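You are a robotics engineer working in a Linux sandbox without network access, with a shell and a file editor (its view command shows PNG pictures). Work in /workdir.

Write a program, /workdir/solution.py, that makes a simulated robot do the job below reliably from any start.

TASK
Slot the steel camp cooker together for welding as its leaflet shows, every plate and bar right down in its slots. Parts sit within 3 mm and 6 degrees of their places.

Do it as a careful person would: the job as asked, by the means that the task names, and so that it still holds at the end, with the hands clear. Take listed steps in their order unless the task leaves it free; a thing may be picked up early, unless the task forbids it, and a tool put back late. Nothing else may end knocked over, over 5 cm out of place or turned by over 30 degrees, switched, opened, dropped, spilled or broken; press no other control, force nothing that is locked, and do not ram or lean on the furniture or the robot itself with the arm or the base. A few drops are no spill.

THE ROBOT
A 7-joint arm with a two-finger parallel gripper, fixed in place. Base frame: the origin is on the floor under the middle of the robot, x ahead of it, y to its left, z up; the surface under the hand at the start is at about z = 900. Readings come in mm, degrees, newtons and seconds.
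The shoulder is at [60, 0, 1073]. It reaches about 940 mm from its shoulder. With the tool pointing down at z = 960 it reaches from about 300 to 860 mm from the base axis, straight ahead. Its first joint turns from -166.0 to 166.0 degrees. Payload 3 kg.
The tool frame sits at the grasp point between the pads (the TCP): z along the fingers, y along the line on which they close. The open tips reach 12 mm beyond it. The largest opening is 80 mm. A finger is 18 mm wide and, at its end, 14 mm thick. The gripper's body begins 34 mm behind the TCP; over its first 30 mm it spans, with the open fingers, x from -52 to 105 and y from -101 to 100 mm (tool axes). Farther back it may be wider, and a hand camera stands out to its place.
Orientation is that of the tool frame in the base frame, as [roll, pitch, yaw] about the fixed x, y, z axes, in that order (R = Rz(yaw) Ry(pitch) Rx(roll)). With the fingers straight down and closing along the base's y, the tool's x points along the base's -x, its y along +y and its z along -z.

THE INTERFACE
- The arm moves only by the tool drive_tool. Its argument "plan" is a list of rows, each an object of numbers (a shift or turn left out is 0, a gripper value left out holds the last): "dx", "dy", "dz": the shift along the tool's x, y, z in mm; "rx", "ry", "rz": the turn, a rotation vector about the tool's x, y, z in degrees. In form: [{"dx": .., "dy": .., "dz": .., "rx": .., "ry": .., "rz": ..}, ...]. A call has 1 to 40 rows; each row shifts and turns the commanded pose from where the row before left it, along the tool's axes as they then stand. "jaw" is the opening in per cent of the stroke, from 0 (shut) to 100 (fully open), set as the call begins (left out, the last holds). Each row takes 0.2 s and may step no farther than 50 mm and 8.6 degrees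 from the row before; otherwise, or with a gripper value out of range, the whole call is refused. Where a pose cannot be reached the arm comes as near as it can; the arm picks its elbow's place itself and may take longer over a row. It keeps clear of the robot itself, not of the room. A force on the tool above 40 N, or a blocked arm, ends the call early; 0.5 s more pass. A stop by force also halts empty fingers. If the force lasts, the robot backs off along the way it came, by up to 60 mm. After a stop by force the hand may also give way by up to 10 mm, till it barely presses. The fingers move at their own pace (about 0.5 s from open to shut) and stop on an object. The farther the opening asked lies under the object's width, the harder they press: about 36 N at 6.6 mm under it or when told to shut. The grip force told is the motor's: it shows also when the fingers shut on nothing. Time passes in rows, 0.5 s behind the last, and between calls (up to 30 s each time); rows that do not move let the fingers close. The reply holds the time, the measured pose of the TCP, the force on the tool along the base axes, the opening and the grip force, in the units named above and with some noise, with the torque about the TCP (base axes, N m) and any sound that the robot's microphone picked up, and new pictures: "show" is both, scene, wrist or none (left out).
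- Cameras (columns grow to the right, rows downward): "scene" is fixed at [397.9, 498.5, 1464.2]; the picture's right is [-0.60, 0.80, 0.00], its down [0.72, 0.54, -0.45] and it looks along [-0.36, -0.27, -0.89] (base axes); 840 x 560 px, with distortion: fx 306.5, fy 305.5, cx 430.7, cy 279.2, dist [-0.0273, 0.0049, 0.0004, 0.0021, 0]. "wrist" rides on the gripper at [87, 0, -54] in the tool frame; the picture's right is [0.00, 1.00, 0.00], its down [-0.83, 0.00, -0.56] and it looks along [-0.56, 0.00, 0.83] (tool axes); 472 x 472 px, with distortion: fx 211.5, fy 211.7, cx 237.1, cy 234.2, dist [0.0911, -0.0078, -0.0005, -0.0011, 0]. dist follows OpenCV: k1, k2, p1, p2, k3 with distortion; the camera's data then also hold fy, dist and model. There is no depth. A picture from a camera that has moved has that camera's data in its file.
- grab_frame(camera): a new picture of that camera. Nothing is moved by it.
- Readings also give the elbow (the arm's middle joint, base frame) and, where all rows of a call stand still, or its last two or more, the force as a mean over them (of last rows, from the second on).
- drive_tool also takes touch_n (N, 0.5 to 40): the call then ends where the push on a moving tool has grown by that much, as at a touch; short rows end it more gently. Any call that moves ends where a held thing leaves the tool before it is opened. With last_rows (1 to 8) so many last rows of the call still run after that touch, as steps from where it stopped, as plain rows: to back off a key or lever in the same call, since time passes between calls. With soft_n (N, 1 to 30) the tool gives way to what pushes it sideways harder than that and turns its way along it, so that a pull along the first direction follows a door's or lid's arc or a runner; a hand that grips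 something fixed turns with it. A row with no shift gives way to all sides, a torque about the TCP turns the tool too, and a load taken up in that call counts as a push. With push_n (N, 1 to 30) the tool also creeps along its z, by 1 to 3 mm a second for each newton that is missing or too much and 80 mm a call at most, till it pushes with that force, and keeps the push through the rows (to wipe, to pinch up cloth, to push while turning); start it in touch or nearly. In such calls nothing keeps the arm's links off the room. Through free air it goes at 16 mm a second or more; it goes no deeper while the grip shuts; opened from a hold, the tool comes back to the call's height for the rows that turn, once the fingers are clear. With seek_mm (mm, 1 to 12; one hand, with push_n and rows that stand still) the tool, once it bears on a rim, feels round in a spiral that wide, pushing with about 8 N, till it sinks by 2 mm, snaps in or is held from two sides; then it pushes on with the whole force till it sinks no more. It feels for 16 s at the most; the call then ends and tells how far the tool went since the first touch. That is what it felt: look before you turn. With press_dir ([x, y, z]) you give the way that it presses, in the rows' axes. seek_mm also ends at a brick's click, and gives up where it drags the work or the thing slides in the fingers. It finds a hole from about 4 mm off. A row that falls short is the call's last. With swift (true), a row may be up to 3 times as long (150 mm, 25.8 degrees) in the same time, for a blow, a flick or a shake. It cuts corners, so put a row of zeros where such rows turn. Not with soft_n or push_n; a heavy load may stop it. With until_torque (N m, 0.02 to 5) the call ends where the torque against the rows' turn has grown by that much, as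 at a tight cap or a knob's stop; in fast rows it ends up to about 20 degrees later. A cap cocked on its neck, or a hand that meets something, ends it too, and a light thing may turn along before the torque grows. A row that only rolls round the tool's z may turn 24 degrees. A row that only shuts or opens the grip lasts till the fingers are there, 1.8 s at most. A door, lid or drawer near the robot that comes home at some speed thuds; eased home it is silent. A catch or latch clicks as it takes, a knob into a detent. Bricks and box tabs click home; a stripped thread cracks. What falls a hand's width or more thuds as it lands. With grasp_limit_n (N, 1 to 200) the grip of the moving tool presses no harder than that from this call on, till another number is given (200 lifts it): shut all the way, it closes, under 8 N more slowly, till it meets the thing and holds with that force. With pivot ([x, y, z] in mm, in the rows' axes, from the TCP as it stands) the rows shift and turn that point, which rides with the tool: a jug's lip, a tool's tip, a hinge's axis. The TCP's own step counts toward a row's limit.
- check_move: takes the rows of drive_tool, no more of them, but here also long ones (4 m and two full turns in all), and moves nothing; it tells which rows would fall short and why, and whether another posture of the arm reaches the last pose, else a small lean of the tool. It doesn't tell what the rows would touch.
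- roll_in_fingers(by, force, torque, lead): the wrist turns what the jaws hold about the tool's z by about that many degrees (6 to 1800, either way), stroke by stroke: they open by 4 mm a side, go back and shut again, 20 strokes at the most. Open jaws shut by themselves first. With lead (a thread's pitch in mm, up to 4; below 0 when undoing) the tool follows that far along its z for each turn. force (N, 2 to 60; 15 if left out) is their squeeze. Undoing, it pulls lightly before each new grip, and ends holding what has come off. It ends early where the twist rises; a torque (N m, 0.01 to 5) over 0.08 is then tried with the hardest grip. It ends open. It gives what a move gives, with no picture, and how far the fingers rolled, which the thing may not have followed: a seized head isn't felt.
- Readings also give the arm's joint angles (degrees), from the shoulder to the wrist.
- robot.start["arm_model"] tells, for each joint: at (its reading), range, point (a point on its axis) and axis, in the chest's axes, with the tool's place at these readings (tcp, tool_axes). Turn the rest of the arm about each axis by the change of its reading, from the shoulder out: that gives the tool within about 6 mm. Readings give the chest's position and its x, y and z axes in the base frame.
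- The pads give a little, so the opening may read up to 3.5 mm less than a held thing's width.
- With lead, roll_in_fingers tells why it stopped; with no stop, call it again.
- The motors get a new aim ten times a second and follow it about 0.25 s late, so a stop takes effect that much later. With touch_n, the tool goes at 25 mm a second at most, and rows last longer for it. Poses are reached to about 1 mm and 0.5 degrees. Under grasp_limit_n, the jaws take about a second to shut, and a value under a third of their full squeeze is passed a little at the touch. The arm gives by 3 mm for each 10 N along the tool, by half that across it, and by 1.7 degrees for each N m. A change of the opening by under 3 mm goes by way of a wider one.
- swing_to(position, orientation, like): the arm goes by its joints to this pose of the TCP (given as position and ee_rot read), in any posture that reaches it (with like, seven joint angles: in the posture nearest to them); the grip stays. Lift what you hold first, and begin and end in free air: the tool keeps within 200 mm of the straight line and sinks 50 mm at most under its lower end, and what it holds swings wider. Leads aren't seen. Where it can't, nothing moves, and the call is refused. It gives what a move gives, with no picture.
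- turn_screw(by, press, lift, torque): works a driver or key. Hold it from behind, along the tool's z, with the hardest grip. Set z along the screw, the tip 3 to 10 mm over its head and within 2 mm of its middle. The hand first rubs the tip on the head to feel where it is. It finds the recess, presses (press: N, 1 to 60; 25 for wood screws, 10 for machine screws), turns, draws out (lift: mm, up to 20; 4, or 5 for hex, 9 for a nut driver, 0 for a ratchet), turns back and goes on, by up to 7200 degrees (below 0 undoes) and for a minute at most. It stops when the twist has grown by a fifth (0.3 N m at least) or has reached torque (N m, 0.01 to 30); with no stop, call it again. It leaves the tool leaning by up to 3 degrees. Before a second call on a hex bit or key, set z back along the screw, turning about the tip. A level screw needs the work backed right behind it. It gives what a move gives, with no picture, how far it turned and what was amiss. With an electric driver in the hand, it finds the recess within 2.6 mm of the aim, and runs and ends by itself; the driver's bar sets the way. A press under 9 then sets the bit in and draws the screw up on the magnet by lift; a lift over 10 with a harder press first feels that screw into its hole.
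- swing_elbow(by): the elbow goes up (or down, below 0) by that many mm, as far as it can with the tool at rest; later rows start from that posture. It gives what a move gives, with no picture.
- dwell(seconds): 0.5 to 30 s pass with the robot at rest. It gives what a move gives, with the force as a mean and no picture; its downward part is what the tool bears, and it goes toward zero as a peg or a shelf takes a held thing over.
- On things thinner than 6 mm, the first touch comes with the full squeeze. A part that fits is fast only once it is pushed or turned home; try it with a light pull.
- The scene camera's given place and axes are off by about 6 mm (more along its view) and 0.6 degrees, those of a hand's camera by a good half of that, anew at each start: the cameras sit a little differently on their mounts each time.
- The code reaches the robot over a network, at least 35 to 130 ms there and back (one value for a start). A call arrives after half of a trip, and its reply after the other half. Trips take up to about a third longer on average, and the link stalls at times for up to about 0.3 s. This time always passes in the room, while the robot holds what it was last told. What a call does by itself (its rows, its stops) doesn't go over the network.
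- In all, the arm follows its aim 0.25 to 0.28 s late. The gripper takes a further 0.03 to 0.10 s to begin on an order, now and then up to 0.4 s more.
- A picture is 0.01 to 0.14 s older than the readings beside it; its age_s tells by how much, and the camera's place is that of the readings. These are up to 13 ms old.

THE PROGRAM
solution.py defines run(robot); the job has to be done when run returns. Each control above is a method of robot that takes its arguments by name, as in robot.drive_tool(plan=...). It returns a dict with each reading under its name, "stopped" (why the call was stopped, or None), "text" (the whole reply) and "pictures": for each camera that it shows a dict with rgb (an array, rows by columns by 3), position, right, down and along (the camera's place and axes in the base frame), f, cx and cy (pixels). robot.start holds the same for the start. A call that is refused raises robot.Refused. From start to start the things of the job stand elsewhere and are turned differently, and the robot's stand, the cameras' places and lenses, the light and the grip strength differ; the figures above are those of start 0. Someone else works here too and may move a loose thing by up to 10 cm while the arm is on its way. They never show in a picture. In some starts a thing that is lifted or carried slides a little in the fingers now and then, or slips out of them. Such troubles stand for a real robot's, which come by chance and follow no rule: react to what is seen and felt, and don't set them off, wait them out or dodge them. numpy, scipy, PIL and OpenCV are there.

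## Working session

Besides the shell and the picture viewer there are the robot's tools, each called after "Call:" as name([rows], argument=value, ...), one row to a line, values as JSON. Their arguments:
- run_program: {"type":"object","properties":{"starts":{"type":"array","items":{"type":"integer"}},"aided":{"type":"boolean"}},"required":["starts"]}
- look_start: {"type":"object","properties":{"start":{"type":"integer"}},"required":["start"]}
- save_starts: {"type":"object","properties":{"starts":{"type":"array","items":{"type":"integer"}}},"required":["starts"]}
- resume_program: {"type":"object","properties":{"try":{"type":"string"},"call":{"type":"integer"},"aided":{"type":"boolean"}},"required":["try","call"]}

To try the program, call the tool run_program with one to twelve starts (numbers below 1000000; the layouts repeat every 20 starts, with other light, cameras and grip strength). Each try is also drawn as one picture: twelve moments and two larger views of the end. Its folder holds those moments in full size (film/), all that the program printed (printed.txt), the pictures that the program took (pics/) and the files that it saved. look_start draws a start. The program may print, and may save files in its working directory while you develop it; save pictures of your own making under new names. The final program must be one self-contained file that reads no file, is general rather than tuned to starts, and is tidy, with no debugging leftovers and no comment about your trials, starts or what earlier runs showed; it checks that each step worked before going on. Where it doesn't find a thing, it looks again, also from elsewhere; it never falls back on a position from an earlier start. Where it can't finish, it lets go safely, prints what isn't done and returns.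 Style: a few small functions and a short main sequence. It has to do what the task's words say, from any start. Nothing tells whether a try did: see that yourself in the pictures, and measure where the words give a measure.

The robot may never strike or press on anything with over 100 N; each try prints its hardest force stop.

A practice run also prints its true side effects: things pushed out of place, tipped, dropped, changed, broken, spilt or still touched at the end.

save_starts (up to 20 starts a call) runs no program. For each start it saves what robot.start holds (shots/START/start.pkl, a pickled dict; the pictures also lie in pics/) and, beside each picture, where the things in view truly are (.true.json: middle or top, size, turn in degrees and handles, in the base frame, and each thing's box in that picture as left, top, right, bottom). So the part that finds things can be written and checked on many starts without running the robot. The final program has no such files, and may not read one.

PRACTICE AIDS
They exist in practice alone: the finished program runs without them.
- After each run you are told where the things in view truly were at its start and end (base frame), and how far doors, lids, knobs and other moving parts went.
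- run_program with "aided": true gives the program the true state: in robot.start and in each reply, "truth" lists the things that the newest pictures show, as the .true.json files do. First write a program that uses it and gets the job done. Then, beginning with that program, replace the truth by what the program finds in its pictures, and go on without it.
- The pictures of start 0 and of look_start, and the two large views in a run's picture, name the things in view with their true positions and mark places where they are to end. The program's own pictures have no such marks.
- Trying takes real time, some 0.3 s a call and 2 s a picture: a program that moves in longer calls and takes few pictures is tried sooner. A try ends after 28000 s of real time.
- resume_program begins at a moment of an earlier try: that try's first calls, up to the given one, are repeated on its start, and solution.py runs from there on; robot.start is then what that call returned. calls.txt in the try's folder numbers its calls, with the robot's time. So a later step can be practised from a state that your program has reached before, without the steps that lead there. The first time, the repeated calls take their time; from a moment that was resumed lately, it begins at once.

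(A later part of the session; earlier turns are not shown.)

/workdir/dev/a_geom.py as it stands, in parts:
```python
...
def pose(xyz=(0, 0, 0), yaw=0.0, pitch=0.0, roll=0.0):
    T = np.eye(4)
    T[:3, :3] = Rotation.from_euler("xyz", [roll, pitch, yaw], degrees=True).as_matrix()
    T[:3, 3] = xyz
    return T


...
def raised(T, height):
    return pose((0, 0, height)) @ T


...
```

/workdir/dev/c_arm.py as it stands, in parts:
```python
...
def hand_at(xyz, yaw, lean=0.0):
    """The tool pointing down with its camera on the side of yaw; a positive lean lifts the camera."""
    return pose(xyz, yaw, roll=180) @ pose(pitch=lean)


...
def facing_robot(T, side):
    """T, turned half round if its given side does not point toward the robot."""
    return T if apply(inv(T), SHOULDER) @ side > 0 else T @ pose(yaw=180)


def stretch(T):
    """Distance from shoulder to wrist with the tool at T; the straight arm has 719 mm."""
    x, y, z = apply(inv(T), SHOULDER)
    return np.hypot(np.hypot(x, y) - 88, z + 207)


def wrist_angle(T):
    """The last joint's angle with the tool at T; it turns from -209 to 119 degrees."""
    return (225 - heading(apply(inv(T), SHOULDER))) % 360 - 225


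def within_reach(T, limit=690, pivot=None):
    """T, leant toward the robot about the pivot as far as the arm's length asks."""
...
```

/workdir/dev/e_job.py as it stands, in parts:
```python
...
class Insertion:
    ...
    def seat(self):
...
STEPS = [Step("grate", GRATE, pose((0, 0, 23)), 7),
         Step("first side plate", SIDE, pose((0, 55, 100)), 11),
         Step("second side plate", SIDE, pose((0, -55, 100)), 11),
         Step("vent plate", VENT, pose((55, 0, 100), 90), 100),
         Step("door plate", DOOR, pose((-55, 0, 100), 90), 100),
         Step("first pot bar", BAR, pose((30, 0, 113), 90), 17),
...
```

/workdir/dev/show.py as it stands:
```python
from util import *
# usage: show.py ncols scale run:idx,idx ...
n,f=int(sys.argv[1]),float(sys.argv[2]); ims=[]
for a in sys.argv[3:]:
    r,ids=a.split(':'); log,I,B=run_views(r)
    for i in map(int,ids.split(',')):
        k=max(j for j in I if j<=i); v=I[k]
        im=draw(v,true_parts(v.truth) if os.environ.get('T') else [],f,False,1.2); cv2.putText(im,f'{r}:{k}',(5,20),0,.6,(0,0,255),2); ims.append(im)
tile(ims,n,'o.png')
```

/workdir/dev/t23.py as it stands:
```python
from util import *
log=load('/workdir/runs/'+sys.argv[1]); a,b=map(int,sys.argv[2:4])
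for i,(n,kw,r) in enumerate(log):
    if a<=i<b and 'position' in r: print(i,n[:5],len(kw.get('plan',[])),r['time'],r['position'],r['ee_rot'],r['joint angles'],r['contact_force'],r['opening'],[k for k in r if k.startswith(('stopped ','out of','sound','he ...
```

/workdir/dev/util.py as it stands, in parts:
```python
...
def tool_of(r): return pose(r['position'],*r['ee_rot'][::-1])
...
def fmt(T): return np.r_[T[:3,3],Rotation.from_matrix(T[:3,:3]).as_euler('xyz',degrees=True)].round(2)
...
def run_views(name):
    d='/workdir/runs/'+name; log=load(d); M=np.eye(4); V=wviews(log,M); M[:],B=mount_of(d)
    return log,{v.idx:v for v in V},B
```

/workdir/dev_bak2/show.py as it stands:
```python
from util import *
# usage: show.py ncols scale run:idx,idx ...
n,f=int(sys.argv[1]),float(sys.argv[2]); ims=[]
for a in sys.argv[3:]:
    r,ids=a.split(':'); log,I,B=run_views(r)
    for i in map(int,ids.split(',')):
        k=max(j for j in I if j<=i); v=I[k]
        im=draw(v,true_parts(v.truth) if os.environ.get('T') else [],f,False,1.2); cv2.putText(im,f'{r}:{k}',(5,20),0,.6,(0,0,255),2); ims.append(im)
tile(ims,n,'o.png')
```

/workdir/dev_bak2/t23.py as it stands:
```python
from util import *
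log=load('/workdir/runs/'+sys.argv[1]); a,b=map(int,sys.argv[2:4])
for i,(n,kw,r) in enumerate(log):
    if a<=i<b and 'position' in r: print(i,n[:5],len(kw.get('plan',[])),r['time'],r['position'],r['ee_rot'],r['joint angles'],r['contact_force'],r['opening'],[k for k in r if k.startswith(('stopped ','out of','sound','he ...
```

Call:
run_program(starts=[23,25,27,29,32,34,38,39,30,28,36,44], aided=true)

```text
start 23: the program ran to its end; ended at 607 s after 315 calls; force stops 0; side effects: none; picture: runs/016_start23/film.png
truly, at the start (base frame, mm): cooker base middle [430.0, 418.0, 913.0], turned -47.0 degrees; fire grate middle [457.0, 192.0, 915.0], turned 102.0 degrees; side plate middle [196.0, 479.0, 960.0], turned -45.0 degrees; side plate middle [238.0, 521.0, 960.0], turned -45.0 degrees; door plate middle [281.0, 564.0, 954.0], turned -45.0 degrees; vent plate middle [323.0, 606.0, 954.0], turned -45.0 degrees; pot bar middle [532.0, 263.0, 919.0], turned -45.0 degrees; pot bar middle [567.0, 298.0, 919.0], turned -45.0 degrees; pot bar middle [603.0, 334.0, 919.0], turned -45.0 degrees
truly, at the end (base frame, mm): cooker base middle [430.0, 418.0, 913.0], turned -47.0 degrees; fire grate middle [430.0, 418.0, 934.0], turned -48.0 degrees; side plate middle [393.0, 458.0, 971.0], turned -137.0 degrees; side plate middle [467.0, 377.0, 971.0], turned -137.0 degrees; door plate middle [389.0, 380.0, 976.0], turned -47.0 degrees; vent plate middle [470.0, 455.0, 976.0], turned -47.0 degrees; pot bar middle [452.0, 438.0, 1024.0], turned -47.0 degrees; pot bar middle [430.0, 417.0, 1024.0], turned -47.0 degrees; pot bar middle [408.0, 397.0, 1024.0], turned -47.0 degrees; ear defenders middle [721.0, 509.0, 941.0], turned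 45.0 degrees; knurled lock nut middle [691.0, 132.0, 1021.0], turned -45.0 degrees; new grinding disc middle [691.0, 132.0, 1011.0], turned -45.0 degrees
The cooker is slotted together.

start 25: the program ran to its end; ended at 657 s after 332 calls; force stops 0; side effects: none; picture: runs/016_start25/film.png
truly, at the start (base frame, mm): cooker base middle [550.0, 486.0, 913.0], turned -125.0 degrees; fire grate middle [556.0, 226.0, 915.0], turned -139.0 degrees; side plate middle [302.0, 514.0, 960.0], turned -45.0 degrees; side plate middle [344.0, 556.0, 960.0], turned -45.0 degrees; door plate middle [387.0, 599.0, 954.0], turned -45.0 degrees; vent plate middle [429.0, 641.0, 954.0], turned -45.0 degrees; pot bar middle [638.0, 298.0, 919.0], turned -45.0 degrees; pot bar middle [673.0, 334.0, 919.0], turned -45.0 degrees; pot bar middle [709.0, 369.0, 919.0], turned -45.0 degrees
truly, at the end (base frame, mm): cooker base middle [550.0, 486.0, 913.0], turned -125.0 degrees; fire grate middle [550.0, 486.0, 934.0], turned -125.0 degrees; side plate middle [582.0, 531.0, 971.0], turned -36.0 degrees; side plate middle [518.0, 441.0, 971.0], turned -36.0 degrees; door plate middle [504.0, 518.0, 976.0], turned -125.0 degrees; vent plate middle [595.0, 454.0, 976.0], turned 55.0 degrees; pot bar middle [574.0, 469.0, 1024.0], turned -125.0 degrees; pot bar middle [550.0, 486.0, 1024.0], turned -125.0 degrees; pot bar middle [526.0, 503.0, 1024.0], turned -125.0 degrees; cooker leaflet middle [791.0, 688.0, 1220.0], turned -45.0 degrees; ear defenders middle [827.0, 544.0, 941.0], turned 45.0 degrees; new grinding disc middle [797.0, 168.0, 1011.0], turned -45.0 degrees
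The cooker is slotted together.

start 27: the program ran to its end; ended at 706 s after 369 calls; force stops 0; side effects: none; picture: runs/016_start27/film.png
truly, at the start (base frame, mm): cooker base middle [433.0, 373.0, 913.0], turned -52.0 degrees; fire grate middle [447.0, 150.0, 915.0], turned -36.0 degrees; side plate middle [231.0, 443.0, 960.0], turned -45.0 degrees; side plate middle [274.0, 486.0, 960.0], turned -45.0 degrees; door plate middle [316.0, 528.0, 954.0], turned -45.0 degrees; vent plate middle [359.0, 571.0, 954.0], turned -45.0 degrees; pot bar middle [567.0, 228.0, 919.0], turned -45.0 degrees; pot bar middle [603.0, 263.0, 919.0], turned -45.0 degrees; pot bar middle [638.0, 298.0, 919.0], turned -45.0 degrees
truly, at the end (base frame, mm): cooker base middle [433.0, 373.0, 913.0], turned -52.0 degrees; fire grate middle [432.0, 373.0, 934.0], turned 128.0 degrees; side plate middle [399.0, 417.0, 971.0], turned -142.0 degrees; side plate middle [467.0, 330.0, 971.0], turned -142.0 degrees; door plate middle [390.0, 340.0, 976.0], turned -52.0 degrees; vent plate middle [476.0, 407.0, 976.0], turned -52.0 degrees; pot bar middle [457.0, 391.0, 1024.0], turned -52.0 degrees; pot bar middle [433.0, 373.0, 1024.0], turned -52.0 degrees; pot bar middle [410.0, 355.0, 1024.0], turned -52.0 degrees; cooker leaflet middle [699.0, 635.0, 1220.0], turned -45.0 degrees; ear defenders middle [757.0, 474.0, 941.0], turned 45.0 degrees; knurled lock nut middle [726.0, 97.0, 1021.0], turned -45.0 degrees; new grinding disc middle [726.0, 97.0, 1011.0], turned -45.0 degrees
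truly, parts that move: left workbench drawer slides from 0 (shut) to 415 (open) mm: 0 at the start, 0 to 0 on the way, 0 at the end
first pot bar: it is not in the fingers
The cooker is slotted together.

start 29: the program ran to its end; ended at 613 s after 320 calls; force stops 0; side effects: none; picture: runs/016_start29/film.png
truly, at the start (base frame, mm): cooker base middle [453.0, 386.0, 913.0], turned -52.0 degrees; fire grate middle [493.0, 135.0, 915.0], turned 110.0 degrees; side plate middle [231.0, 443.0, 960.0], turned -45.0 degrees; side plate middle [274.0, 486.0, 960.0], turned -45.0 degrees; door plate middle [316.0, 528.0, 954.0], turned -45.0 degrees; vent plate middle [359.0, 571.0, 954.0], turned -45.0 degrees; pot bar middle [567.0, 228.0, 919.0], turned -45.0 degrees; pot bar middle [603.0, 263.0, 919.0], turned -45.0 degrees; pot bar middle [638.0, 298.0, 919.0], turned -45.0 degrees
truly, at the end (base frame, mm): cooker base middle [453.0, 386.0, 913.0], turned -52.0 degrees; fire grate middle [453.0, 385.0, 934.0], turned -53.0 degrees; side plate middle [419.0, 429.0, 971.0], turned -143.0 degrees; side plate middle [486.0, 342.0, 971.0], turned -143.0 degrees; door plate middle [409.0, 352.0, 976.0], turned -53.0 degrees; vent plate middle [497.0, 419.0, 976.0], turned -53.0 degrees; pot bar middle [476.0, 404.0, 1024.0], turned -52.0 degrees; pot bar middle [452.0, 386.0, 1024.0], turned -52.0 degrees; pot bar middle [429.0, 367.0, 1024.0], turned -52.0 degrees; cooker leaflet middle [713.0, 629.0, 1220.0], turned -45.0 degrees; ear defenders middle [757.0, 474.0, 941.0], turned 45.0 degrees; new grinding disc middle [726.0, 97.0, 1011.0], turned -45.0 degrees
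The cooker is slotted together.

start 32: the program ran to its end; ended at 707 s after 364 calls; force stops 0; side effects: none; picture: runs/016_start32/film.png
truly, at the start (base frame, mm): cooker base middle [359.0, 436.0, 913.0], turned -45.0 degrees; fire grate middle [429.0, 219.0, 915.0], turned 62.0 degrees; side plate middle [161.0, 514.0, 960.0], turned -45.0 degrees; side plate middle [203.0, 556.0, 960.0], turned -45.0 degrees; door plate middle [245.0, 599.0, 954.0], turned -45.0 degrees; vent plate middle [288.0, 641.0, 954.0], turned -45.0 degrees; pot bar middle [496.0, 298.0, 919.0], turned -45.0 degrees; pot bar middle [532.0, 334.0, 919.0], turned -45.0 degrees; pot bar middle [567.0, 369.0, 919.0], turned -45.0 degrees; knurled lock nut middle [656.0, 167.0, 1021.0], turned -45.0 degrees; new grinding disc middle [656.0, 167.0, 1011.0], turned -45.0 degrees; burnt brush block middle [567.0, 79.0, 914.0], turned -45.0 degrees; clogged dust filter middle [610.0, 37.0, 914.0], turned -45.0 degrees; cover knob middle [799.0, 24.0, 1002.0], turned -45.0 degrees; service cover middle [799.0, 24.0, 982.0], turned -45.0 degrees
truly, at the end (base frame, mm): cooker base middle [359.0, 436.0, 913.0], turned -45.0 degrees; fire grate middle [358.0, 436.0, 934.0], turned 135.0 degrees; side plate middle [320.0, 475.0, 971.0], turned -135.0 degrees; side plate middle [398.0, 397.0, 971.0], turned -135.0 degrees; door plate middle [320.0, 398.0, 976.0], turned -45.0 degrees; vent plate middle [398.0, 475.0, 976.0], turned -45.0 degrees; pot bar middle [380.0, 457.0, 1024.0], turned -45.0 degrees; pot bar middle [358.0, 436.0, 1024.0], turned -45.0 degrees; pot bar middle [337.0, 415.0, 1024.0], turned -45.0 degrees; ear defenders middle [686.0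, 544.0, 941.0], turned 45.0 degrees; knurled lock nut middle [656.0, 167.0, 1021.0], turned -45.0 degrees; new grinding disc middle [656.0, 167.0, 1011.0], turned -45.0 degrees
grate: it is no longer where it was
The cooker is slotted together.

start 34: the program ran to its end; ended at 628 s after 324 calls; force stops 0; side effects: none; picture: runs/016_start34/film.png
truly, at the start (base frame, mm): cooker base middle [452.0, 363.0, 913.0], turned -42.0 degrees; fire grate middle [558.0, 152.0, 915.0], turned -169.0 degrees; side plate middle [267.0, 479.0, 960.0], turned -45.0 degrees; side plate middle [309.0, 521.0, 960.0], turned -45.0 degrees; door plate middle [352.0, 563.0, 954.0], turned -45.0 degrees; vent plate middle [394.0, 606.0, 954.0], turned -45.0 degrees; pot bar middle [603.0, 263.0, 919.0], turned -45.0 degrees; pot bar middle [638.0, 298.0, 919.0], turned -45.0 degrees; pot bar middle [673.0, 334.0, 919.0], turned -45.0 degrees
truly, at the end (base frame, mm): cooker base middle [452.0, 363.0, 913.0], turned -42.0 degrees; fire grate middle [453.0, 363.0, 934.0], turned 138.0 degrees; side plate middle [412.0, 400.0, 971.0], turned -132.0 degrees; side plate middle [493.0, 326.0, 971.0], turned -132.0 degrees; door plate middle [416.0, 323.0, 976.0], turned -42.0 degrees; vent plate middle [489.0, 404.0, 976.0], turned -42.0 degrees; pot bar middle [472.0, 385.0, 1024.0], turned -42.0 degrees; pot bar middle [452.0, 363.0, 1024.0], turned -42.0 degrees; pot bar middle [432.0, 341.0, 1024.0], turned -42.0 degrees; ear defenders middle [792.0, 509.0, 941.0], turned 45.0 degrees
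The cooker is slotted together.

start 38: the program ran to its end; ended at 695 s after 371 calls; force stops 0; side effects: none; picture: runs/016_start38/film.png
truly, at the start (base frame, mm): cooker base middle [421.0, 489.0, 913.0], turned -55.0 degrees; fire grate middle [446.0, 222.0, 915.0], turned -11.0 degrees; side plate middle [196.0, 549.0, 960.0], turned -45.0 degrees; side plate middle [238.0, 592.0, 960.0], turned -45.0 degrees; door plate middle [281.0, 634.0, 954.0], turned -45.0 degrees; vent plate middle [323.0, 677.0, 954.0], turned -45.0 degrees; pot bar middle [532.0, 334.0, 919.0], turned -45.0 degrees; pot bar middle [567.0, 369.0, 919.0], turned -45.0 degrees; pot bar middle [603.0, 404.0, 919.0], turned -45.0 degrees; knurled lock nut middle [691.0, 203.0, 1021.0], turned -45.0 degrees; new grinding disc middle [691.0, 203.0, 1011.0], turned -45.0 degrees; burnt brush block middle [602.0, 114.0, 914.0], turned -45.0 degrees; clogged dust filter middle [645.0, 72.0, 914.0], turned -45.0 degrees; cover knob middle [834.0, 59.0, 1002.0], turned -45.0 degrees; service cover middle [834.0, 59.0, 982.0], turned -45.0 degrees
truly, at the end (base frame, mm): cooker base middle [421.0, 489.0, 913.0], turned -55.0 degrees; fire grate middle [420.0, 489.0, 934.0], turned 125.0 degrees; side plate middle [389.0, 534.0, 971.0], turned -145.0 degrees; side plate middle [453.0, 444.0, 971.0], turned -145.0 degrees; door plate middle [375.0, 457.0, 976.0], turned -55.0 degrees; vent plate middle [466.0, 520.0, 976.0], turned -55.0 degrees; pot bar middle [445.0, 506.0, 1024.0], turned -55.0 degrees; pot bar middle [421.0, 489.0, 1024.0], turned -55.0 degrees; pot bar middle [396.0, 472.0, 1024.0], turned -55.0 degrees; cooker leaflet middle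 [664.0, 741.0, 1220.0], turned -45.0 degrees; ear defenders middle [721.0, 580.0, 941.0], turned 45.0 degrees; knurled lock nut middle [691.0, 203.0, 1021.0], turned -45.0 degrees; new grinding disc middle [691.0, 203.0, 1011.0], turned -45.0 degrees
first pot bar: it is not in the fingers
The cooker is slotted together.

start 39: the program ran to its end; ended at 643 s after 328 calls; force stops 0; side effects: none; picture: runs/016_start39/film.png
truly, at the start (base frame, mm): cooker base middle [332.0, 493.0, 913.0], turned 133.0 degrees; fire grate middle [457.0, 602.0, 915.0], turned 6.0 degrees; side plate middle [161.0, 585.0, 960.0], turned -45.0 degrees; side plate middle [203.0, 627.0, 960.0], turned -45.0 degrees; door plate middle [245.0, 670.0, 954.0], turned -45.0 degrees; vent plate middle [288.0, 712.0, 954.0], turned -45.0 degrees; pot bar middle [496.0, 369.0, 919.0], turned -45.0 degrees; pot bar middle [532.0, 404.0, 919.0], turned -45.0 degrees; pot bar middle [567.0, 440.0, 919.0], turned -45.0 degrees
truly, at the end (base frame, mm): cooker base middle [332.0, 493.0, 913.0], turned 133.0 degrees; fire grate middle [332.0, 492.0, 934.0], turned 133.0 degrees; side plate middle [295.0, 534.0, 971.0], turned -137.0 degrees; side plate middle [369.0, 453.0, 971.0], turned -137.0 degrees; door plate middle [292.0, 456.0, 976.0], turned -47.0 degrees; vent plate middle [373.0, 530.0, 976.0], turned -47.0 degrees; pot bar middle [354.0, 513.0, 1024.0], turned -47.0 degrees; pot bar middle [332.0, 493.0, 1024.0], turned -47.0 degrees; pot bar middle [310.0, 472.0, 1024.0], turned -47.0 degrees; cooker leaflet middle [628.0, 777.0, 1220.0], turned -45.0 degrees; ear defenders middle [686.0, 615.0, 941.0], turned 45.0 degrees; knurled lock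 nut middle [655.0, 238.0, 1021.0], turned -45.0 degrees
The cooker is slotted together.

start 30: the program ran to its end; ended at 642 s after 339 calls; force stops 0; side effects: none; picture: runs/016_start30/film.png
truly, at the start (base frame, mm): cooker base middle [404.0, 325.0, 913.0], turned -37.0 degrees; fire grate middle [538.0, 76.0, 915.0], turned 93.0 degrees; side plate middle [231.0, 443.0, 960.0], turned -45.0 degrees; side plate middle [274.0, 486.0, 960.0], turned -45.0 degrees; door plate middle [316.0, 528.0, 954.0], turned -45.0 degrees; vent plate middle [359.0, 571.0, 954.0], turned -45.0 degrees; pot bar middle [567.0, 228.0, 919.0], turned -45.0 degrees; pot bar middle [602.0, 263.0, 919.0], turned -45.0 degrees; pot bar middle [638.0, 298.0, 919.0], turned -45.0 degrees; knurled lock nut middle [726.0, 97.0, 1021.0], turned -45.0 degrees; new grinding disc middle [726.0, 97.0, 1011.0], turned -45.0 degrees; burnt brush block middle [638.0, 8.0, 914.0], turned -45.0 degrees
truly, at the end (base frame, mm): cooker base middle [404.0, 325.0, 913.0], turned -37.0 degrees; fire grate middle [405.0, 325.0, 934.0], turned -37.0 degrees; side plate middle [361.0, 359.0, 971.0], turned -127.0 degrees; side plate middle [448.0, 292.0, 971.0], turned -127.0 degrees; door plate middle [371.0, 281.0, 976.0], turned -37.0 degrees; vent plate middle [438.0, 369.0, 976.0], turned -37.0 degrees; pot bar middle [422.0, 349.0, 1024.0], turned -37.0 degrees; pot bar middle [404.0, 325.0, 1024.0], turned -37.0 degrees; pot bar middle [386.0, 301.0, 1024.0], turned -37.0 degrees; knurled lock nut middle [726.0, 97.0, 1021.0], turned -45.0 degrees; new grinding disc middle [726.0, 97.0, 1011.0], turned -45.0 degrees; ear defenders middle [757.0, 474.0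, 941.0], turned 45.0 degrees
The cooker is slotted together.

start 28: the program ran to its end; ended at 345 s after 186 calls; force stops 0; side effects: none; picture: runs/016_start28/film.png
truly, at the start (base frame, mm): cooker base middle [524.0, 536.0, 913.0], turned 41.0 degrees; fire grate middle [413.0, 431.0, 915.0], turned 50.0 degrees; side plate middle [302.0, 585.0, 960.0], turned -45.0 degrees; side plate middle [344.0, 627.0, 960.0], turned -45.0 degrees; door plate middle [387.0, 670.0, 954.0], turned -45.0 degrees; vent plate middle [429.0, 712.0, 954.0], turned -45.0 degrees; pot bar middle [638.0, 369.0, 919.0], turned -45.0 degrees; pot bar middle [673.0, 404.0, 919.0], turned -45.0 degrees; pot bar middle [709.0, 440.0, 919.0], turned -45.0 degrees
truly, at the end (base frame, mm): cooker base middle [524.0, 536.0, 913.0], turned 41.0 degrees; fire grate middle [524.0, 535.0, 934.0], turned -139.0 degrees; side plate middle [483.0, 500.0, 971.0], turned -49.0 degrees; side plate middle [566.0, 572.0, 971.0], turned -48.0 degrees; door plate middle [387.0, 670.0, 954.0], turned -45.0 degrees; vent plate middle [429.0, 713.0, 954.0], turned -45.0 degrees; pot bar middle [638.0, 369.0, 919.0], turned -45.0 degrees; pot bar middle [673.0, 404.0, 919.0], turned -45.0 degrees; pot bar middle [709.0, 440.0, 919.0], turned -45.0 degrees; cooker leaflet middle [770.0, 777.0, 1220.0], turned -45.0 degrees
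vent plate: the arm cannot get there: it found no way there; nothing moved
vent plate: the arm cannot get there: it found no way there; nothing moved
vent plate: the arm cannot get there: it found no way there; nothing moved
vent plate: the arm cannot get there: it found no way there; nothing moved
vent plate: the arm cannot get there: it found no way there; nothing moved
vent plate: the arm cannot get there: it found no way there; nothing moved
vent plate: the arm cannot get there: it found no way there; nothing moved
vent plate: the arm cannot get there: it found no way there; nothing moved
Stopped because the vent plate could not be put in. Not done: vent plate, door plate, first pot bar, second pot bar, third pot bar.

start 36: the program ran to its end; ended at 617 s after 319 calls; force stops 0; side effects: none; picture: runs/016_start36/film.png
truly, at the start (base frame, mm): cooker base middle [352.0, 493.0, 913.0], turned 134.0 degrees; fire grate middle [494.0, 303.0, 915.0], turned 63.0 degrees; side plate middle [196.0, 620.0, 960.0], turned -45.0 degrees; side plate middle [238.0, 663.0, 960.0], turned -45.0 degrees; door plate middle [281.0, 705.0, 954.0], turned -45.0 degrees; vent plate middle [323.0, 747.0, 954.0], turned -45.0 degrees; pot bar middle [532.0, 404.0, 919.0], turned -45.0 degrees; pot bar middle [567.0, 440.0, 919.0], turned -45.0 degrees; pot bar middle [603.0, 475.0, 919.0], turned -45.0 degrees
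truly, at the end (base frame, mm): cooker base middle [352.0, 493.0, 913.0], turned 134.0 degrees; fire grate middle [353.0, 492.0, 934.0], turned -46.0 degrees; side plate middle [314.0, 532.0, 971.0], turned -136.0 degrees; side plate middle [391.0, 453.0, 971.0], turned -136.0 degrees; door plate middle [313.0, 455.0, 976.0], turned -46.0 degrees; vent plate middle [392.0, 531.0, 976.0], turned -46.0 degrees; pot bar middle [374.0, 513.0, 1024.0], turned -46.0 degrees; pot bar middle [352.0, 493.0, 1024.0], turned -46.0 degrees; pot bar middle [331.0, 472.0, 1024.0], turned -46.0 degrees; knurled lock nut middle [691.0, 274.0, 1021.0], turned -45.0 degrees; new grinding disc middle [691.0, 274.0, 1011.0], turned -45.0 degrees
The cooker is slotted together.

start 44: the program ran to its end; ended at 1384 s after 707 calls; force stops 0; side effects: none; picture: runs/016_start44/film.png
truly, at the start (base frame, mm): cooker base middle [500.0, 440.0, 913.0], turned 50.0 degrees; fire grate middle [370.0, 218.0, 915.0], turned 65.0 degrees; side plate middle [231.0, 443.0, 960.0], turned -45.0 degrees; side plate middle [274.0, 486.0, 960.0], turned -45.0 degrees; door plate middle [316.0, 528.0, 954.0], turned -45.0 degrees; vent plate middle [359.0, 571.0, 954.0], turned -45.0 degrees; pot bar middle [567.0, 228.0, 919.0], turned -45.0 degrees; pot bar middle [603.0, 263.0, 919.0], turned -45.0 degrees; pot bar middle [638.0, 298.0, 919.0], turned -45.0 degrees; burnt brush block middle [638.0, 8.0, 914.0], turned -45.0 degrees; knurled lock nut middle [726.0, 97.0, 1021.0], turned -45.0 degrees; new grinding disc middle [726.0, 97.0, 1011.0], turned -45.0 degrees; clogged dust filter middle [680.0, -34.0, 914.0], turned -45.0 degrees
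truly, at the end (base frame, mm): cooker base middle [499.0, 439.0, 913.0], turned 50.0 degrees; fire grate middle [498.0, 439.0, 934.0], turned -131.0 degrees; side plate middle [534.0, 481.0, 971.0], turned -40.0 degrees; side plate middle [257.0, 470.0, 981.0], turned -45.0 degrees; door plate middle [540.0, 403.0, 976.0], turned 50.0 degrees; vent plate middle [430.0, 339.0, 918.0], turned -45.0 degrees; pot bar middle [567.0, 228.0, 919.0], turned -45.0 degrees; pot bar middle [603.0, 263.0, 919.0], turned -45.0 degrees; pot bar middle [638.0, 298.0, 919.0], turned -45.0 degrees; cooker leaflet middle [699.0, 635.0, 1220.0], turned -45.0 degrees
second side plate: the arm was stopped on its way
vent plate: it is no longer where it was
vent plate: it does not enter its slots
vent plate: it sticks in its slots
vent plate: it does not enter its slots
door plate: it is no longer where it was
door plate: it is not to be seen where it can be picked up
door plate: it is not to be seen where it can be picked up
door plate: it is not to be seen where it can be picked up
door plate: it is not to be seen where it can be picked up
door plate: it is not to be seen where it can be picked up
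door plate: it is not to be seen where it can be picked up
door plate: it is not to be seen where it can be picked up
Stopped because the door plate could not be put in. Not done: door plate, first pot bar, second pot bar, third pot bar.
```

```bash
cd /workdir/dev; sed -n '/^vent plate/,$p' ../runs/016_start28/notes.txt | head -12 | cut -c1-200; python t23.py 016_start28 152 186 | cut -c1-170 | tail -28
```

```text
vent plate call 137 t 262.8
 plan 5.019931021075241 [  0.   0. -16. 180. -20.   0.]
 pick fit [ 429.34  711.54 1004.75   -0.08   -0.05  135.01] 0.86
 pick fit [ 429.03  711.61 1004.72   -0.23   -0.04  134.99] 0.94
 pick fit [ 428.97  712.   1004.8    -0.21   -0.04  134.99] 0.96
 closed [-0.56  0.03  0.    0.13  0.36  0.25] [-0.19  0.02 -0.11  0.04  0.    0.03] 3.7
TROUBLE the arm cannot get there: it found no way there; nothing moved 150
TROUBLE the arm cannot get there: it found no way there; nothing moved 152
TROUBLE the arm cannot get there: it found no way there; nothing moved 154
TROUBLE the arm cannot get there: it found no way there; nothing moved 156
TROUBLE the arm cannot get there: it found no way there; nothing moved 158
TROUBLE the arm cannot get there: it found no way there; nothing moved 160
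152 drive 8 293.1 [429.5, 712.3, 1238.7] [161.4, -24.9, 141.8] [64.1, 43.6, -15.3, 38.2, 33.7, 78.6, 96.4] [0.4, 0.1, -4.3] 3.7 [] []
153 drive 1 294.0 [429.8, 711.6, 1238.0] [158.1, -25.3, 143.3] [66.3, 37.9, -15.8, 49.2, 34.0, 71.1, 92.7] [-0.3, -0.4, -5.3] 3.7 [] []
154 drive 7 296.3 [429.4, 712.2, 1268.3] [157.2, -25.5, 143.6] [64.1, 41.9, -15.1, 38.2, 33.8, 76.5, 95.8] [0.4, -1.5, -4.3] 3.7 [] []
155 drive 1 297.3 [429.5, 712.4, 1268.3] [153.8, -25.8, 145.1] [66.3, 36.4, -15.5, 48.8, 34.1, 69.1, 92.2] [-1.2, 0.6, -4.4] 3.7 [] []
156 drive 7 299.6 [429.5, 712.6, 1299.2] [152.3, -26.1, 145.9] [64.2, 40.0, -14.7, 38.7, 34.1, 73.7, 94.6] [-0.6, 1.2, -4.2] 3.7 [] []
157 drive 1 300.6 [429.7, 711.8, 1299.0] [148.9, -26.1, 147.4] [66.2, 34.8, -15.0, 48.8, 34.4, 66.6, 91.0] [0.1, 0.3, -4.6] 3.7 [] []
158 drive 8 302.8 [429.9, 712.3, 1328.5] [147.6, -26.4, 148.0] [63.9, 39.1, -14.3, 37.6, 34.3, 71.6, 93.9] [-0.3, 0.0, -4.6] 3.7 [] []
159 drive 1 304.1 [429.5, 712.1, 1328.5] [144.1, -26.9, 149.6] [68.6, 33.9, -19.4, 48.4, 38.6, 64.7, 89.1] [-0.6, -0.2, -3.7] 3.7 [] []
160 drive 8 306.4 [430.4, 712.3, 1358.0] [142.2, -26.9, 150.3] [65.9, 38.2, -18.6, 37.3, 38.6, 68.9, 91.9] [0.2, 0.0, -4.7] 3.7 [] []
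161 drive 1 307.3 [429.7, 711.9, 1358.2] [138.7, -26.7, 151.9] [68.6, 32.7, -18.9, 47.9, 38.9, 61.6, 87.9] [-0.5, -1.1, -4.1] 3.7 [] []
162 drive 7 309.6 [429.8, 712.0, 1388.6] [136.3, -26.8, 152.9] [66.2, 36.5, -18.2, 38.1, 39.0, 64.8, 90.3] [0.3, -0.1, -4.6] 3.7 [] []
163 drive 1 310.5 [429.0, 711.7, 1389.0] [132.9, -26.8, 154.5] [68.5, 31.5, -18.2, 47.7, 39.7, 57.9, 86.4] [-0.3, -0.2, -3.8] 3.7 [] []
164 drive 8 312.9 [430.4, 712.2, 1418.1] [130.0, -26.7, 155.7] [66.1, 35.6, -17.5, 37.8, 39.9, 60.5, 88.5] [0.7, 0.3, -3.9] 3.7 [] []
165 drive 1 313.9 [429.6, 712.4, 1418.0] [125.9, -26.3, 157.8] [68.4, 30.4, -17.0, 48.1, 41.1, 52.7, 83.4] [0.0, 0.0, -5.0] 3.7 [] []
166 swing 0 315.2 [420.0, 721.3, 1180.4] [164.7, -24.3, 140.8] [66.9, 42.0, -15.6, 48.7, 33.5, 73.2, 94.4] [-0.4, -1.1, -4.7] 3.7 [] []
167 drive 9 317.6 [420.1, 722.1, 1063.7] [177.6, -21.3, 135.8] [64.6, 53.6, -13.6, 41.5, 31.8, 80.1, 97.7] [-0.4, -0.3, -3.8] 3.7 [] []
168 drive 1 318.4 [420.1, 722.1, 1063.8] [177.6, -21.3, 135.8] [64.6, 53.6, -13.6, 41.5, 31.8, 80.1, 97.7] [-0.5, -1.2, -4.6] 3.7 [] ['wrist']
169 drive 7 320.4 [429.6, 712.0, 1050.1] [179.3, -20.4, 135.2] [63.8, 54.1, -13.7, 41.9, 31.4, 81.1, 97.1] [-0.5, 0.5, -4.8] 3.7 [] []
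170 drive 1 321.2 [429.6, 712.0, 1050.0] [179.3, -20.4, 135.2] [63.8, 54.1, -13.7, 41.9, 31.4, 81.1, 97.1] [0.5, -0.5, -4.4] 3.7 [] ['wrist']
171 drive 10 324.3 [428.7, 711.9, 1031.1] [180.0, -20.6, 134.9] [64.0, 54.1, -13.4, 44.6, 31.6, 79.3, 96.3] [-0.2, 0.2, -4.3] 3.7 [] []
172 drive 5 325.9 [428.2, 711.4, 1026.3] [179.8, -20.2, 135.0] [64.4, 53.6, -13.6, 46.2, 31.4, 78.2, 95.9] [0.1, -0.5, -4.5] 3.7 [] []
173 drive 5 327.5 [429.4, 711.6, 1021.8] [179.8, -20.2, 135.0] [64.4, 53.8, -13.5, 46.4, 31.4, 77.8, 95.7] [-0.4, 0.3, -4.0] 3.7 [] []
174 drive 34 334.4 [428.7, 712.7, 988.8] [179.6, -20.4, 135.1] [66.5, 54.6, -16.6, 50.4, 34.7, 74.2, 93.1] [0.6, -0.8, -2.8] 3.7 ['stopped in row 32'] []
175 drive 6 336.2 [428.8, 712.8, 988.8] [179.7, -20.4, 135.1] [66.4, 54.7, -16.5, 50.2, 34.7, 74.3, 93.1] [-2.3, 0.4, 4.4] 3.7 [] []
176 drive 5 337.8 [428.9, 712.8, 988.8] [179.7, -20.4, 135.1] [66.4, 54.7, -16.5, 50.1, 34.7, 74.3, 93.1] [-2.7, 1.3, 1.2] 3.7 [] []
177 drive 4 340.2 [429.0, 712.4, 988.7] [179.7, -20.4, 135.1] [66.4, 54.6, -16.5, 50.4, 34.7, 74.2, 93.1] [0.4, 0.1, 0.7] 9.8 [] []
178 drive 18 344.9 [430.0, 712.6, 1076.6] [177.7, -21.2, 136.2] [63.8, 54.1, -15.4, 38.7, 33.3, 83.2, 96.9] [-0.5, 0.3, -0.5] 9.8 [] []
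```

```bash
cd /workdir/dev; sed -n '/^second side/,$p' ../runs/016_start44/notes.txt | grep -v probe | sed 's/stopped in row//; s/the force on the tool//;s/np.float64//g' | head -44 | cut -c1-200
```

```text
second side plate call 116 t 225.2
 plan 0.1497460647904535 [  0.   0. -24. 180.   0. 180.]
 pick fit [ 273.75  485.81 1015.36    0.2    -0.04  134.94] 0.93
 pick fit [ 273.79  485.83 1015.46    0.21   -0.04  134.99] 0.9
 pick fit [ 273.63  486.02 1015.33   -0.07   -0.05  135.07] 0.97
 closed [-0.34  0.14 -0.37  0.03 -0.15  0.07] [-0.31 -0.22  0.02 -0.06  0.05  0.  ] 4.0
  STOP the held thing left the tool; the commanded pose is now the me [ 272.   488.  1190.4 -179.8    0.1  -45. ] [ 1.7   0.2  -0.3   0.01  0.05 -0.02]
TROUBLE the arm was stopped on its way 130
  stray [((0.67), False, [359.0, 570.0, 1006.0, -0.0, -0.0, 135.0]), ((0.49), False, [316.0, 528.0, 1007.0, 0.0, 0.0, 135.0]), ((0.43), False, [317.0, 528.0, 1010.0, 0.0, -0.0, 134.0]), ((0.4), False,
 found False [ 358.58  570.31 1005.85   -0.06   -0.01  135.03]
 plan 0.15743265307958654 [  0.   0. -24. 180.   0. 180.]
 pick fit [ 358.47  570.52 1005.74   -0.31   -0.01  135.05] 0.82
 pick fit [ 358.52  570.82 1005.62   -0.24   -0.02  135.03] 0.72
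 pick fit [ 358.37  570.39 1005.1    -0.06   -0.04  135.07] 0.82
 closed [-0.39 -0.15 -0.1  -0.06  0.04 -0.13] [-0.21 -0.18  0.24  0.21  0.26  0.06] 4.1
 in hand [-0.07  0.05 -0.48 -0.01  0.09  0.02] 0.87 true (array([-0.27,  0.26, -1.3 ]), 0) 4.1 166
 base moved [-0.14  0.01 -0.   -0.    0.    0.04] 0.82
  at 2 [-0.33  0.07 16.76 -0.    0.15  0.16] [-0.13 -0.1  -4.28  0.01 -0.03 -0.01]
  STOP  20:  changed by as much as [ 464.6  398.2 1003.1 -179.7    0.   -39.3] [-0.3   0.5  -2.9  -0.07 -0.07  0.  ]
  down [-0.03 -0.4   0.56 -0.3   0.05  0.16] [-0.17  0.6   1.38]
  press [-0.05 -0.36  0.56 -0.1  -0.05 -0.34] [ 0.61 -0.59  9.27]
 let go [ 465.35  397.98 1026.52    0.1    -0.15  140.2 ] [-0.08 -0.37  2.24 -0.23 -0.26 -0.11]
 placed [ 0.15 -0.19  0.81 -0.01 -0.05 -0.34] 0.72
vent plate call 175 t 339.1
 plan 0.12460537846833108 [  0.   0. -24. 180.   0. 180.]
 pick fit [ 358.61  569.91 1004.     -0.23    0.04  135.18] 0.37
TROUBLE it is no longer where it was 180
  stray [((0.89), False, [316.0, 528.0, 1004.0, -0.0, -0.0, 135.0]), ((0.85), False, [316.0, 528.0, 1004.0, 0.0, 0.0, -45.0]), ((0.66), False, [316.0, 528.0, 1004.0, -0.0, -0.0, 135.0])]
 found False [ 316.    528.14 1004.15   -0.15   -0.03  135.05]
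 plan 0.3771950230105331 [  0.   0. -24. 180.   0.   0.]
 pick fit [ 316.13  528.13 1004.27   -0.11   -0.02  135.04] 0.89
 pick fit [ 316.34  527.92 1004.39    0.08   -0.02  135.  ] 0.92
 pick fit [ 316.43  527.96 1004.39    0.1    -0.02  135.02] 0.93
 closed [ 0.82 -0.3  -0.11 -0.1  -0.02 -0.08] [0.12 0.43 0.33 0.08 0.06 0.05] 4.0
 in hand [ 0.08 -0.04 -0.05  0.01 -0.08  0.03] 0.96 true (array([ 0.32,  0.12, -0.49]), 0) 4.0 216
 base moved [-0.01  0.39  0.   -0.    0.    0.02] 0.79
  at 3 [ -0.27  -0.27 109.08   0.3    0.2    0.16] [ 0.39 -0.09 -3.27  0.01  0.01  0.01]
  STOP  8:  changed by as much as  [ 541.5  405.1 1051.4  179.9    0.1 -129.2] [ 0.4   0.2  -2.2  -0.02  0.01  0.  ]
  down [ 0.15 -0.68 49.28 -0.1  -0.    0.26] [0.01 0.29 1.07]
TROUBLE it does not enter its slots 292
 in hand [ 0.37 -0.03  0.44  0.01 -0.24  0.02] 0.9 true (array([ 0.84, -0.27, -0.34]), 1) 4.0 299
 follow base [ 0.03 -0.21  0.    0.   -0.    0.05]
 in hand [-0.74 -0.04 -0.61  0.01 -1.17  0.03] 0.97 true (array([ 0.37, -0.45, -0.69]), 1) 4.0 322
 base moved [-0.14 -0.03  0.   -0.    0.    0.03] 0.8
```

```bash
cd /workdir/dev; python t23.py 016_start44 126 132 | cut -c1-190; python - <<'EOF'
from util import *
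log,I,B=run_views('016_start44')
ks=[k for k in I if k>130][:4]; print(ks)
print([t for t in I[ks[0]].truth if t['name']=='side plate'])
print(log[129][2]['text'][-400:])
EOF
python show.py 4 1 016_start44:135,139,143,147; python t23.py 016_start28 138 152 | cut -c1-170
```

```text
126 drive 4 243.0 [273.3, 486.2, 991.7] [-179.9, 0.2, -45.0] [59.3, 2.6, 7.0, 127.9, -0.2, 49.4, -68.5] [0.8, -0.4, 0.2] 4.0 [] []
127 drive 8 245.4 [273.4, 486.3, 1022.0] [-179.8, 0.2, -45.0] [59.0, 0.2, 7.3, 126.0, 0.1, 53.6, -68.8] [0.1, 1.5, -5.3] 4.0 [] []
128 drive 9 247.9 [271.6, 488.2, 1190.0] [-179.9, 0.2, -44.9] [57.8, -5.8, 8.3, 107.7, 1.0, 77.9, -69.2] [0.3, -0.2, 0.3] 0.3 ['heard'] []
129 swing 0 248.8 [272.0, 488.0, 1190.4] [-179.8, 0.1, -45.0] [57.7, -5.8, 8.4, 107.7, 0.9, 77.8, -69.2] [1.7, 0.2, -0.3] 0.3 [] []
130 drive 8 251.0 [271.3, 488.2, 1220.6] [-179.8, 0.2, -44.9] [57.5, -5.6, 8.6, 103.0, 1.0, 82.3, -69.2] [-0.8, 0.8, -0.5] 0.3 [] []
131 drive 4 253.1 [271.3, 488.2, 1220.5] [-179.8, 0.2, -44.9] [57.5, -5.6, 8.6, 103.1, 1.0, 82.3, -69.2] [0.5, 0.1, -0.4] 60.2 [] []
[135, 139, 143, 147]
[{'name': 'side plate', 'centre': [535.0, 483.0, 971.0], 'size': [150.0, 4.0, 111.0], 'yaw': -39.0, 'tilt': 0, 'foot_top_z': [915.0, 1026.0]}, {'name': 'side plate', 'centre': [257.0, 471.0, 981.0], 'size': [150.0, 4.0, 111.0], 'yaw': -45.0, 'tilt': 25, 'foot_top_z': [930.0, 1033.0]}]
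e_rot: [-179.8, 0.1, -45.0]
contact_force: [1.7, 0.2, -0.3]
torque: [0.01, 0.05, -0.02]
opening: 0.3
finger_force: 24.8
joint angles: [57.7, -5.8, 8.4, 107.7, 0.9, 77.8, -69.2]
elbow: [75.3, 47.8, 1398.3]
chest position: [0.3, -0.2, 1073.1]
chest axes: [[1.0, 0.0, -0.0002], [0.0, 1.0, 0.0001], [0.0002, -0.0001, 1.0]]
stopped: the held thing left the tool; the commanded pose is now the measured one
138 drive 2 265.3 [565.3, 572.5, 1079.7] [-179.0, -0.2, -48.3] [47.0, 45.1, 3.3, 50.1, -2.7, 83.8, -82.2] [-0.3, 0.3, -0.5] 19.0 [] []
139 swing 0 270.2 [428.6, 711.9, 1081.1] [174.8, -21.3, 136.7] [65.8, 48.3, -15.3, 49.1, 32.4, 76.4, 94.8] [-0.6, -0.2, -0.5] 19.0 [] []
140 drive 5 271.8 [429.4, 712.2, 1049.2] [179.2, -20.2, 135.4] [64.1, 54.5, -14.4, 41.5, 31.7, 81.4, 96.9] [0.1, 0.6, -0.4] 19.0 [] []
141 drive 1 272.6 [429.3, 712.2, 1049.2] [179.2, -20.2, 135.4] [64.1, 54.5, -14.4, 41.5, 31.7, 81.4, 96.9] [0.2, -0.2, 0.4] 19.0 [] ['wrist']
142 drive 11 275.4 [428.2, 711.6, 1018.2] [179.7, -19.9, 135.3] [64.9, 53.8, -14.2, 47.0, 31.8, 77.4, 95.3] [-0.6, -0.1, 0.5] 19.0 [] []
143 drive 1 276.2 [428.3, 711.6, 1018.2] [179.7, -20.0, 135.2] [64.9, 53.8, -14.2, 47.0, 31.8, 77.4, 95.3] [0.2, 0.0, 0.0] 19.0 [] ['wrist']
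144 drive 11 279.1 [429.2, 712.1, 987.7] [179.8, -20.0, 135.3] [66.9, 54.8, -17.3, 50.1, 35.0, 74.6, 93.0] [0.3, 0.5, 1.3] 19.0 [] []
145 drive 1 279.9 [429.2, 712.1, 987.6] [179.8, -19.9, 135.2] [66.9, 54.8, -17.3, 50.1, 35.0, 74.6, 93.0] [0.4, 0.8, 0.4] 19.0 [] ['wrist']
146 drive 3 281.1 [429.4, 711.7, 988.6] [-180.0, -20.4, 134.7] [66.7, 54.8, -17.2, 50.1, 35.3, 74.7, 93.3] [-0.2, 0.0, 0.6] 19.0 [] []
147 drive 4 282.7 [429.4, 711.7, 988.6] [-180.0, -20.4, 134.8] [66.7, 54.8, -17.2, 50.1, 35.3, 74.7, 93.3] [0.2, 0.6, -0.3] 3.7 [] []
148 drive 8 284.9 [430.1, 711.2, 1018.7] [-180.0, -20.4, 134.7] [65.8, 54.5, -17.0, 46.1, 34.5, 78.4, 95.1] [-0.1, -0.7, -5.0] 3.7 [] []
149 drive 9 287.5 [429.7, 712.2, 1179.5] [165.6, -23.9, 140.2] [66.3, 42.0, -16.4, 48.6, 33.8, 74.6, 93.9] [0.9, 1.0, -4.1] 3.7 [] []
150 drive 8 289.8 [430.0, 712.1, 1208.6] [165.2, -24.0, 140.3] [64.1, 45.5, -15.6, 38.1, 33.4, 80.3, 96.8] [-0.5, 0.0, -4.4] 3.7 [] []
151 drive 1 290.7 [430.3, 712.0, 1208.6] [162.4, -24.6, 141.5] [66.0, 40.4, -16.1, 47.9, 33.8, 73.8, 93.7] [0.5, -0.1, -4.9] 3.7 [] []
```

View /workdir/pics/o.png

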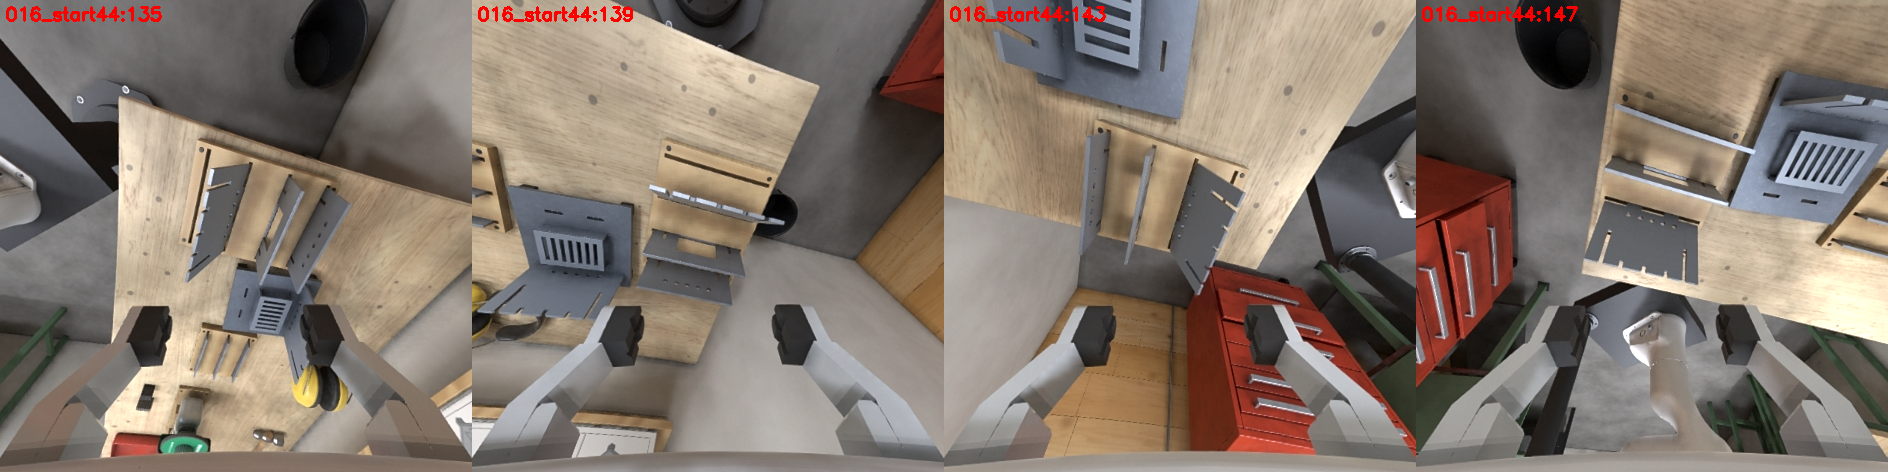

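```bash
cd /workdir/dev; python - <<'EOF'
from util import *
log,I,B=run_views('016_start28'); B=facing_robot(B,(-1,0,0)); print(fmt(B))
grip=hand_at((0,0,-16),0,20); print(fmt(grip))
A=tool_of(log[149][2]); print('from',wrist_angle(A),stretch(A),log[149][2]['joint angles'])
for yaw in (0,180):
    G=within_reach(raised(B@STEPS[3].seat@pose(yaw=yaw),136)@grip,712); L=within_reach(raised(G,1180-G[2,3]),705)
    print(fmt(L),wrist_angle(L),stretch(L),stretch(raised(B@STEPS[3].seat@pose(yaw=yaw),25)@grip))
print(log[0][2]['arm_model']['range'])
EOF
grep -h -B3 -A3 TROUBLE ../runs/016_start{27,38}/notes.txt | cut -c1-150; grep -h "in hand" ../runs/016_*/notes.txt | awk '{gsub(/[\[\]]/," "); if ($5<-3||$5>3||$3>2||$3<-2) print}' | cut -c1-140
```

```text
[524.32 535.62 926.26   0.     0.   131.36]
[  0.   0. -16. 180. -20.   0.]
from 104.64978575874443 704.9139196420688 [66.3, 42.0, -16.4, 48.6, 33.8, 74.6, 93.9]
[ 487.98  576.9  1180.    176.     -0.9  -137.9 ] 11.978671157964271 704.4718947514215 728.984092642523
[ 487.98  576.9  1180.    180.    -20.     41.36] -167.83308593576007 628.2943021772945 580.4506997857391
[[-164.0, 164.0], [-99.0, 99.0], [-164.0, 164.0], [6.0, 174.0], [-164.0, 164.0], [-33.0, 179.0], [-209.0, 119.0]]
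 pick fit [567.17 227.91 934.21  -0.02  -0.03 134.7 ] 0.99
 pick fit [566.9  227.95 934.15  -0.01  -0.03 134.76] 0.96
 closed [ 0.1   0.1   0.05 -0.31  0.13 -0.14] [-0.1  -0.32  0.01 -0.1  -0.09 -0.05] 3.5
TROUBLE it is not in the fingers 219
  STOP stopped in row 1: the held thing left the tool; the commanded  [566.6 227.7 951.9 179.7  -0.1 -45.1] [-0.9   0.    0.    0.   -0.01 -0.03]
  stray [(np.float64(0.95), False, [566.0, 227.0, 934.0, 0.0, 0.0, -45.0]), (np.float64(0.47), True, [473.0, -2.0, 901.0, 0.0, 0.0, 135.0]), (np.float
 found False [566.35 227.26 933.65   0.     0.01 -45.22]
--
 pick fit [531.65 333.73 934.25   0.02  -0.04 134.75] 0.84
 closed [-0.58  0.06  0.35  0.12 -0.26 -0.25] [ 0.06 -0.04  0.07 -0.07 -0.04 -0.02] 3.8
  STOP stopped in row 7: the held thing left the tool; the commanded  [ 530.2  331.8  950.7 -179.9    0.3  -45. ] [-0.16  0.37  0.06  0.03  0.01  0.  
TROUBLE it is not in the fingers 232
  stray [(np.float64(0.92), False, [532.0, 333.0, 933.0, -0.0, -0.0, 135.0]), (np.float64(0.46), True, [306.0, 236.0, 900.0, 0.0, -0.0, 134.0]), (np.f
 found False [532.39 333.47 932.88  -0.01  -0.02 134.87]
 plan 0.16404906485325488 [  0.    0.    0.5 180.    0.  180. ]
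 in hand   -0.32   0.22 -19.69  -0.01   0.02  -0.    0.93 true (array(  -0.18,   0.07, -19.74 ), 0) 3.7 302
 in hand   -0.23  -0.29 -20.     0.03  -0.06  -0.07  0.9 true (array(   0.  ,  -0.29, -19.85 ), 0) 4.1 103
 in hand    0.89   0.08 -17.5    0.02  -0.01  -0.06  0.92 true (array(   0.88,  -0.27, -18.2  ), 0) 4.0 177
```

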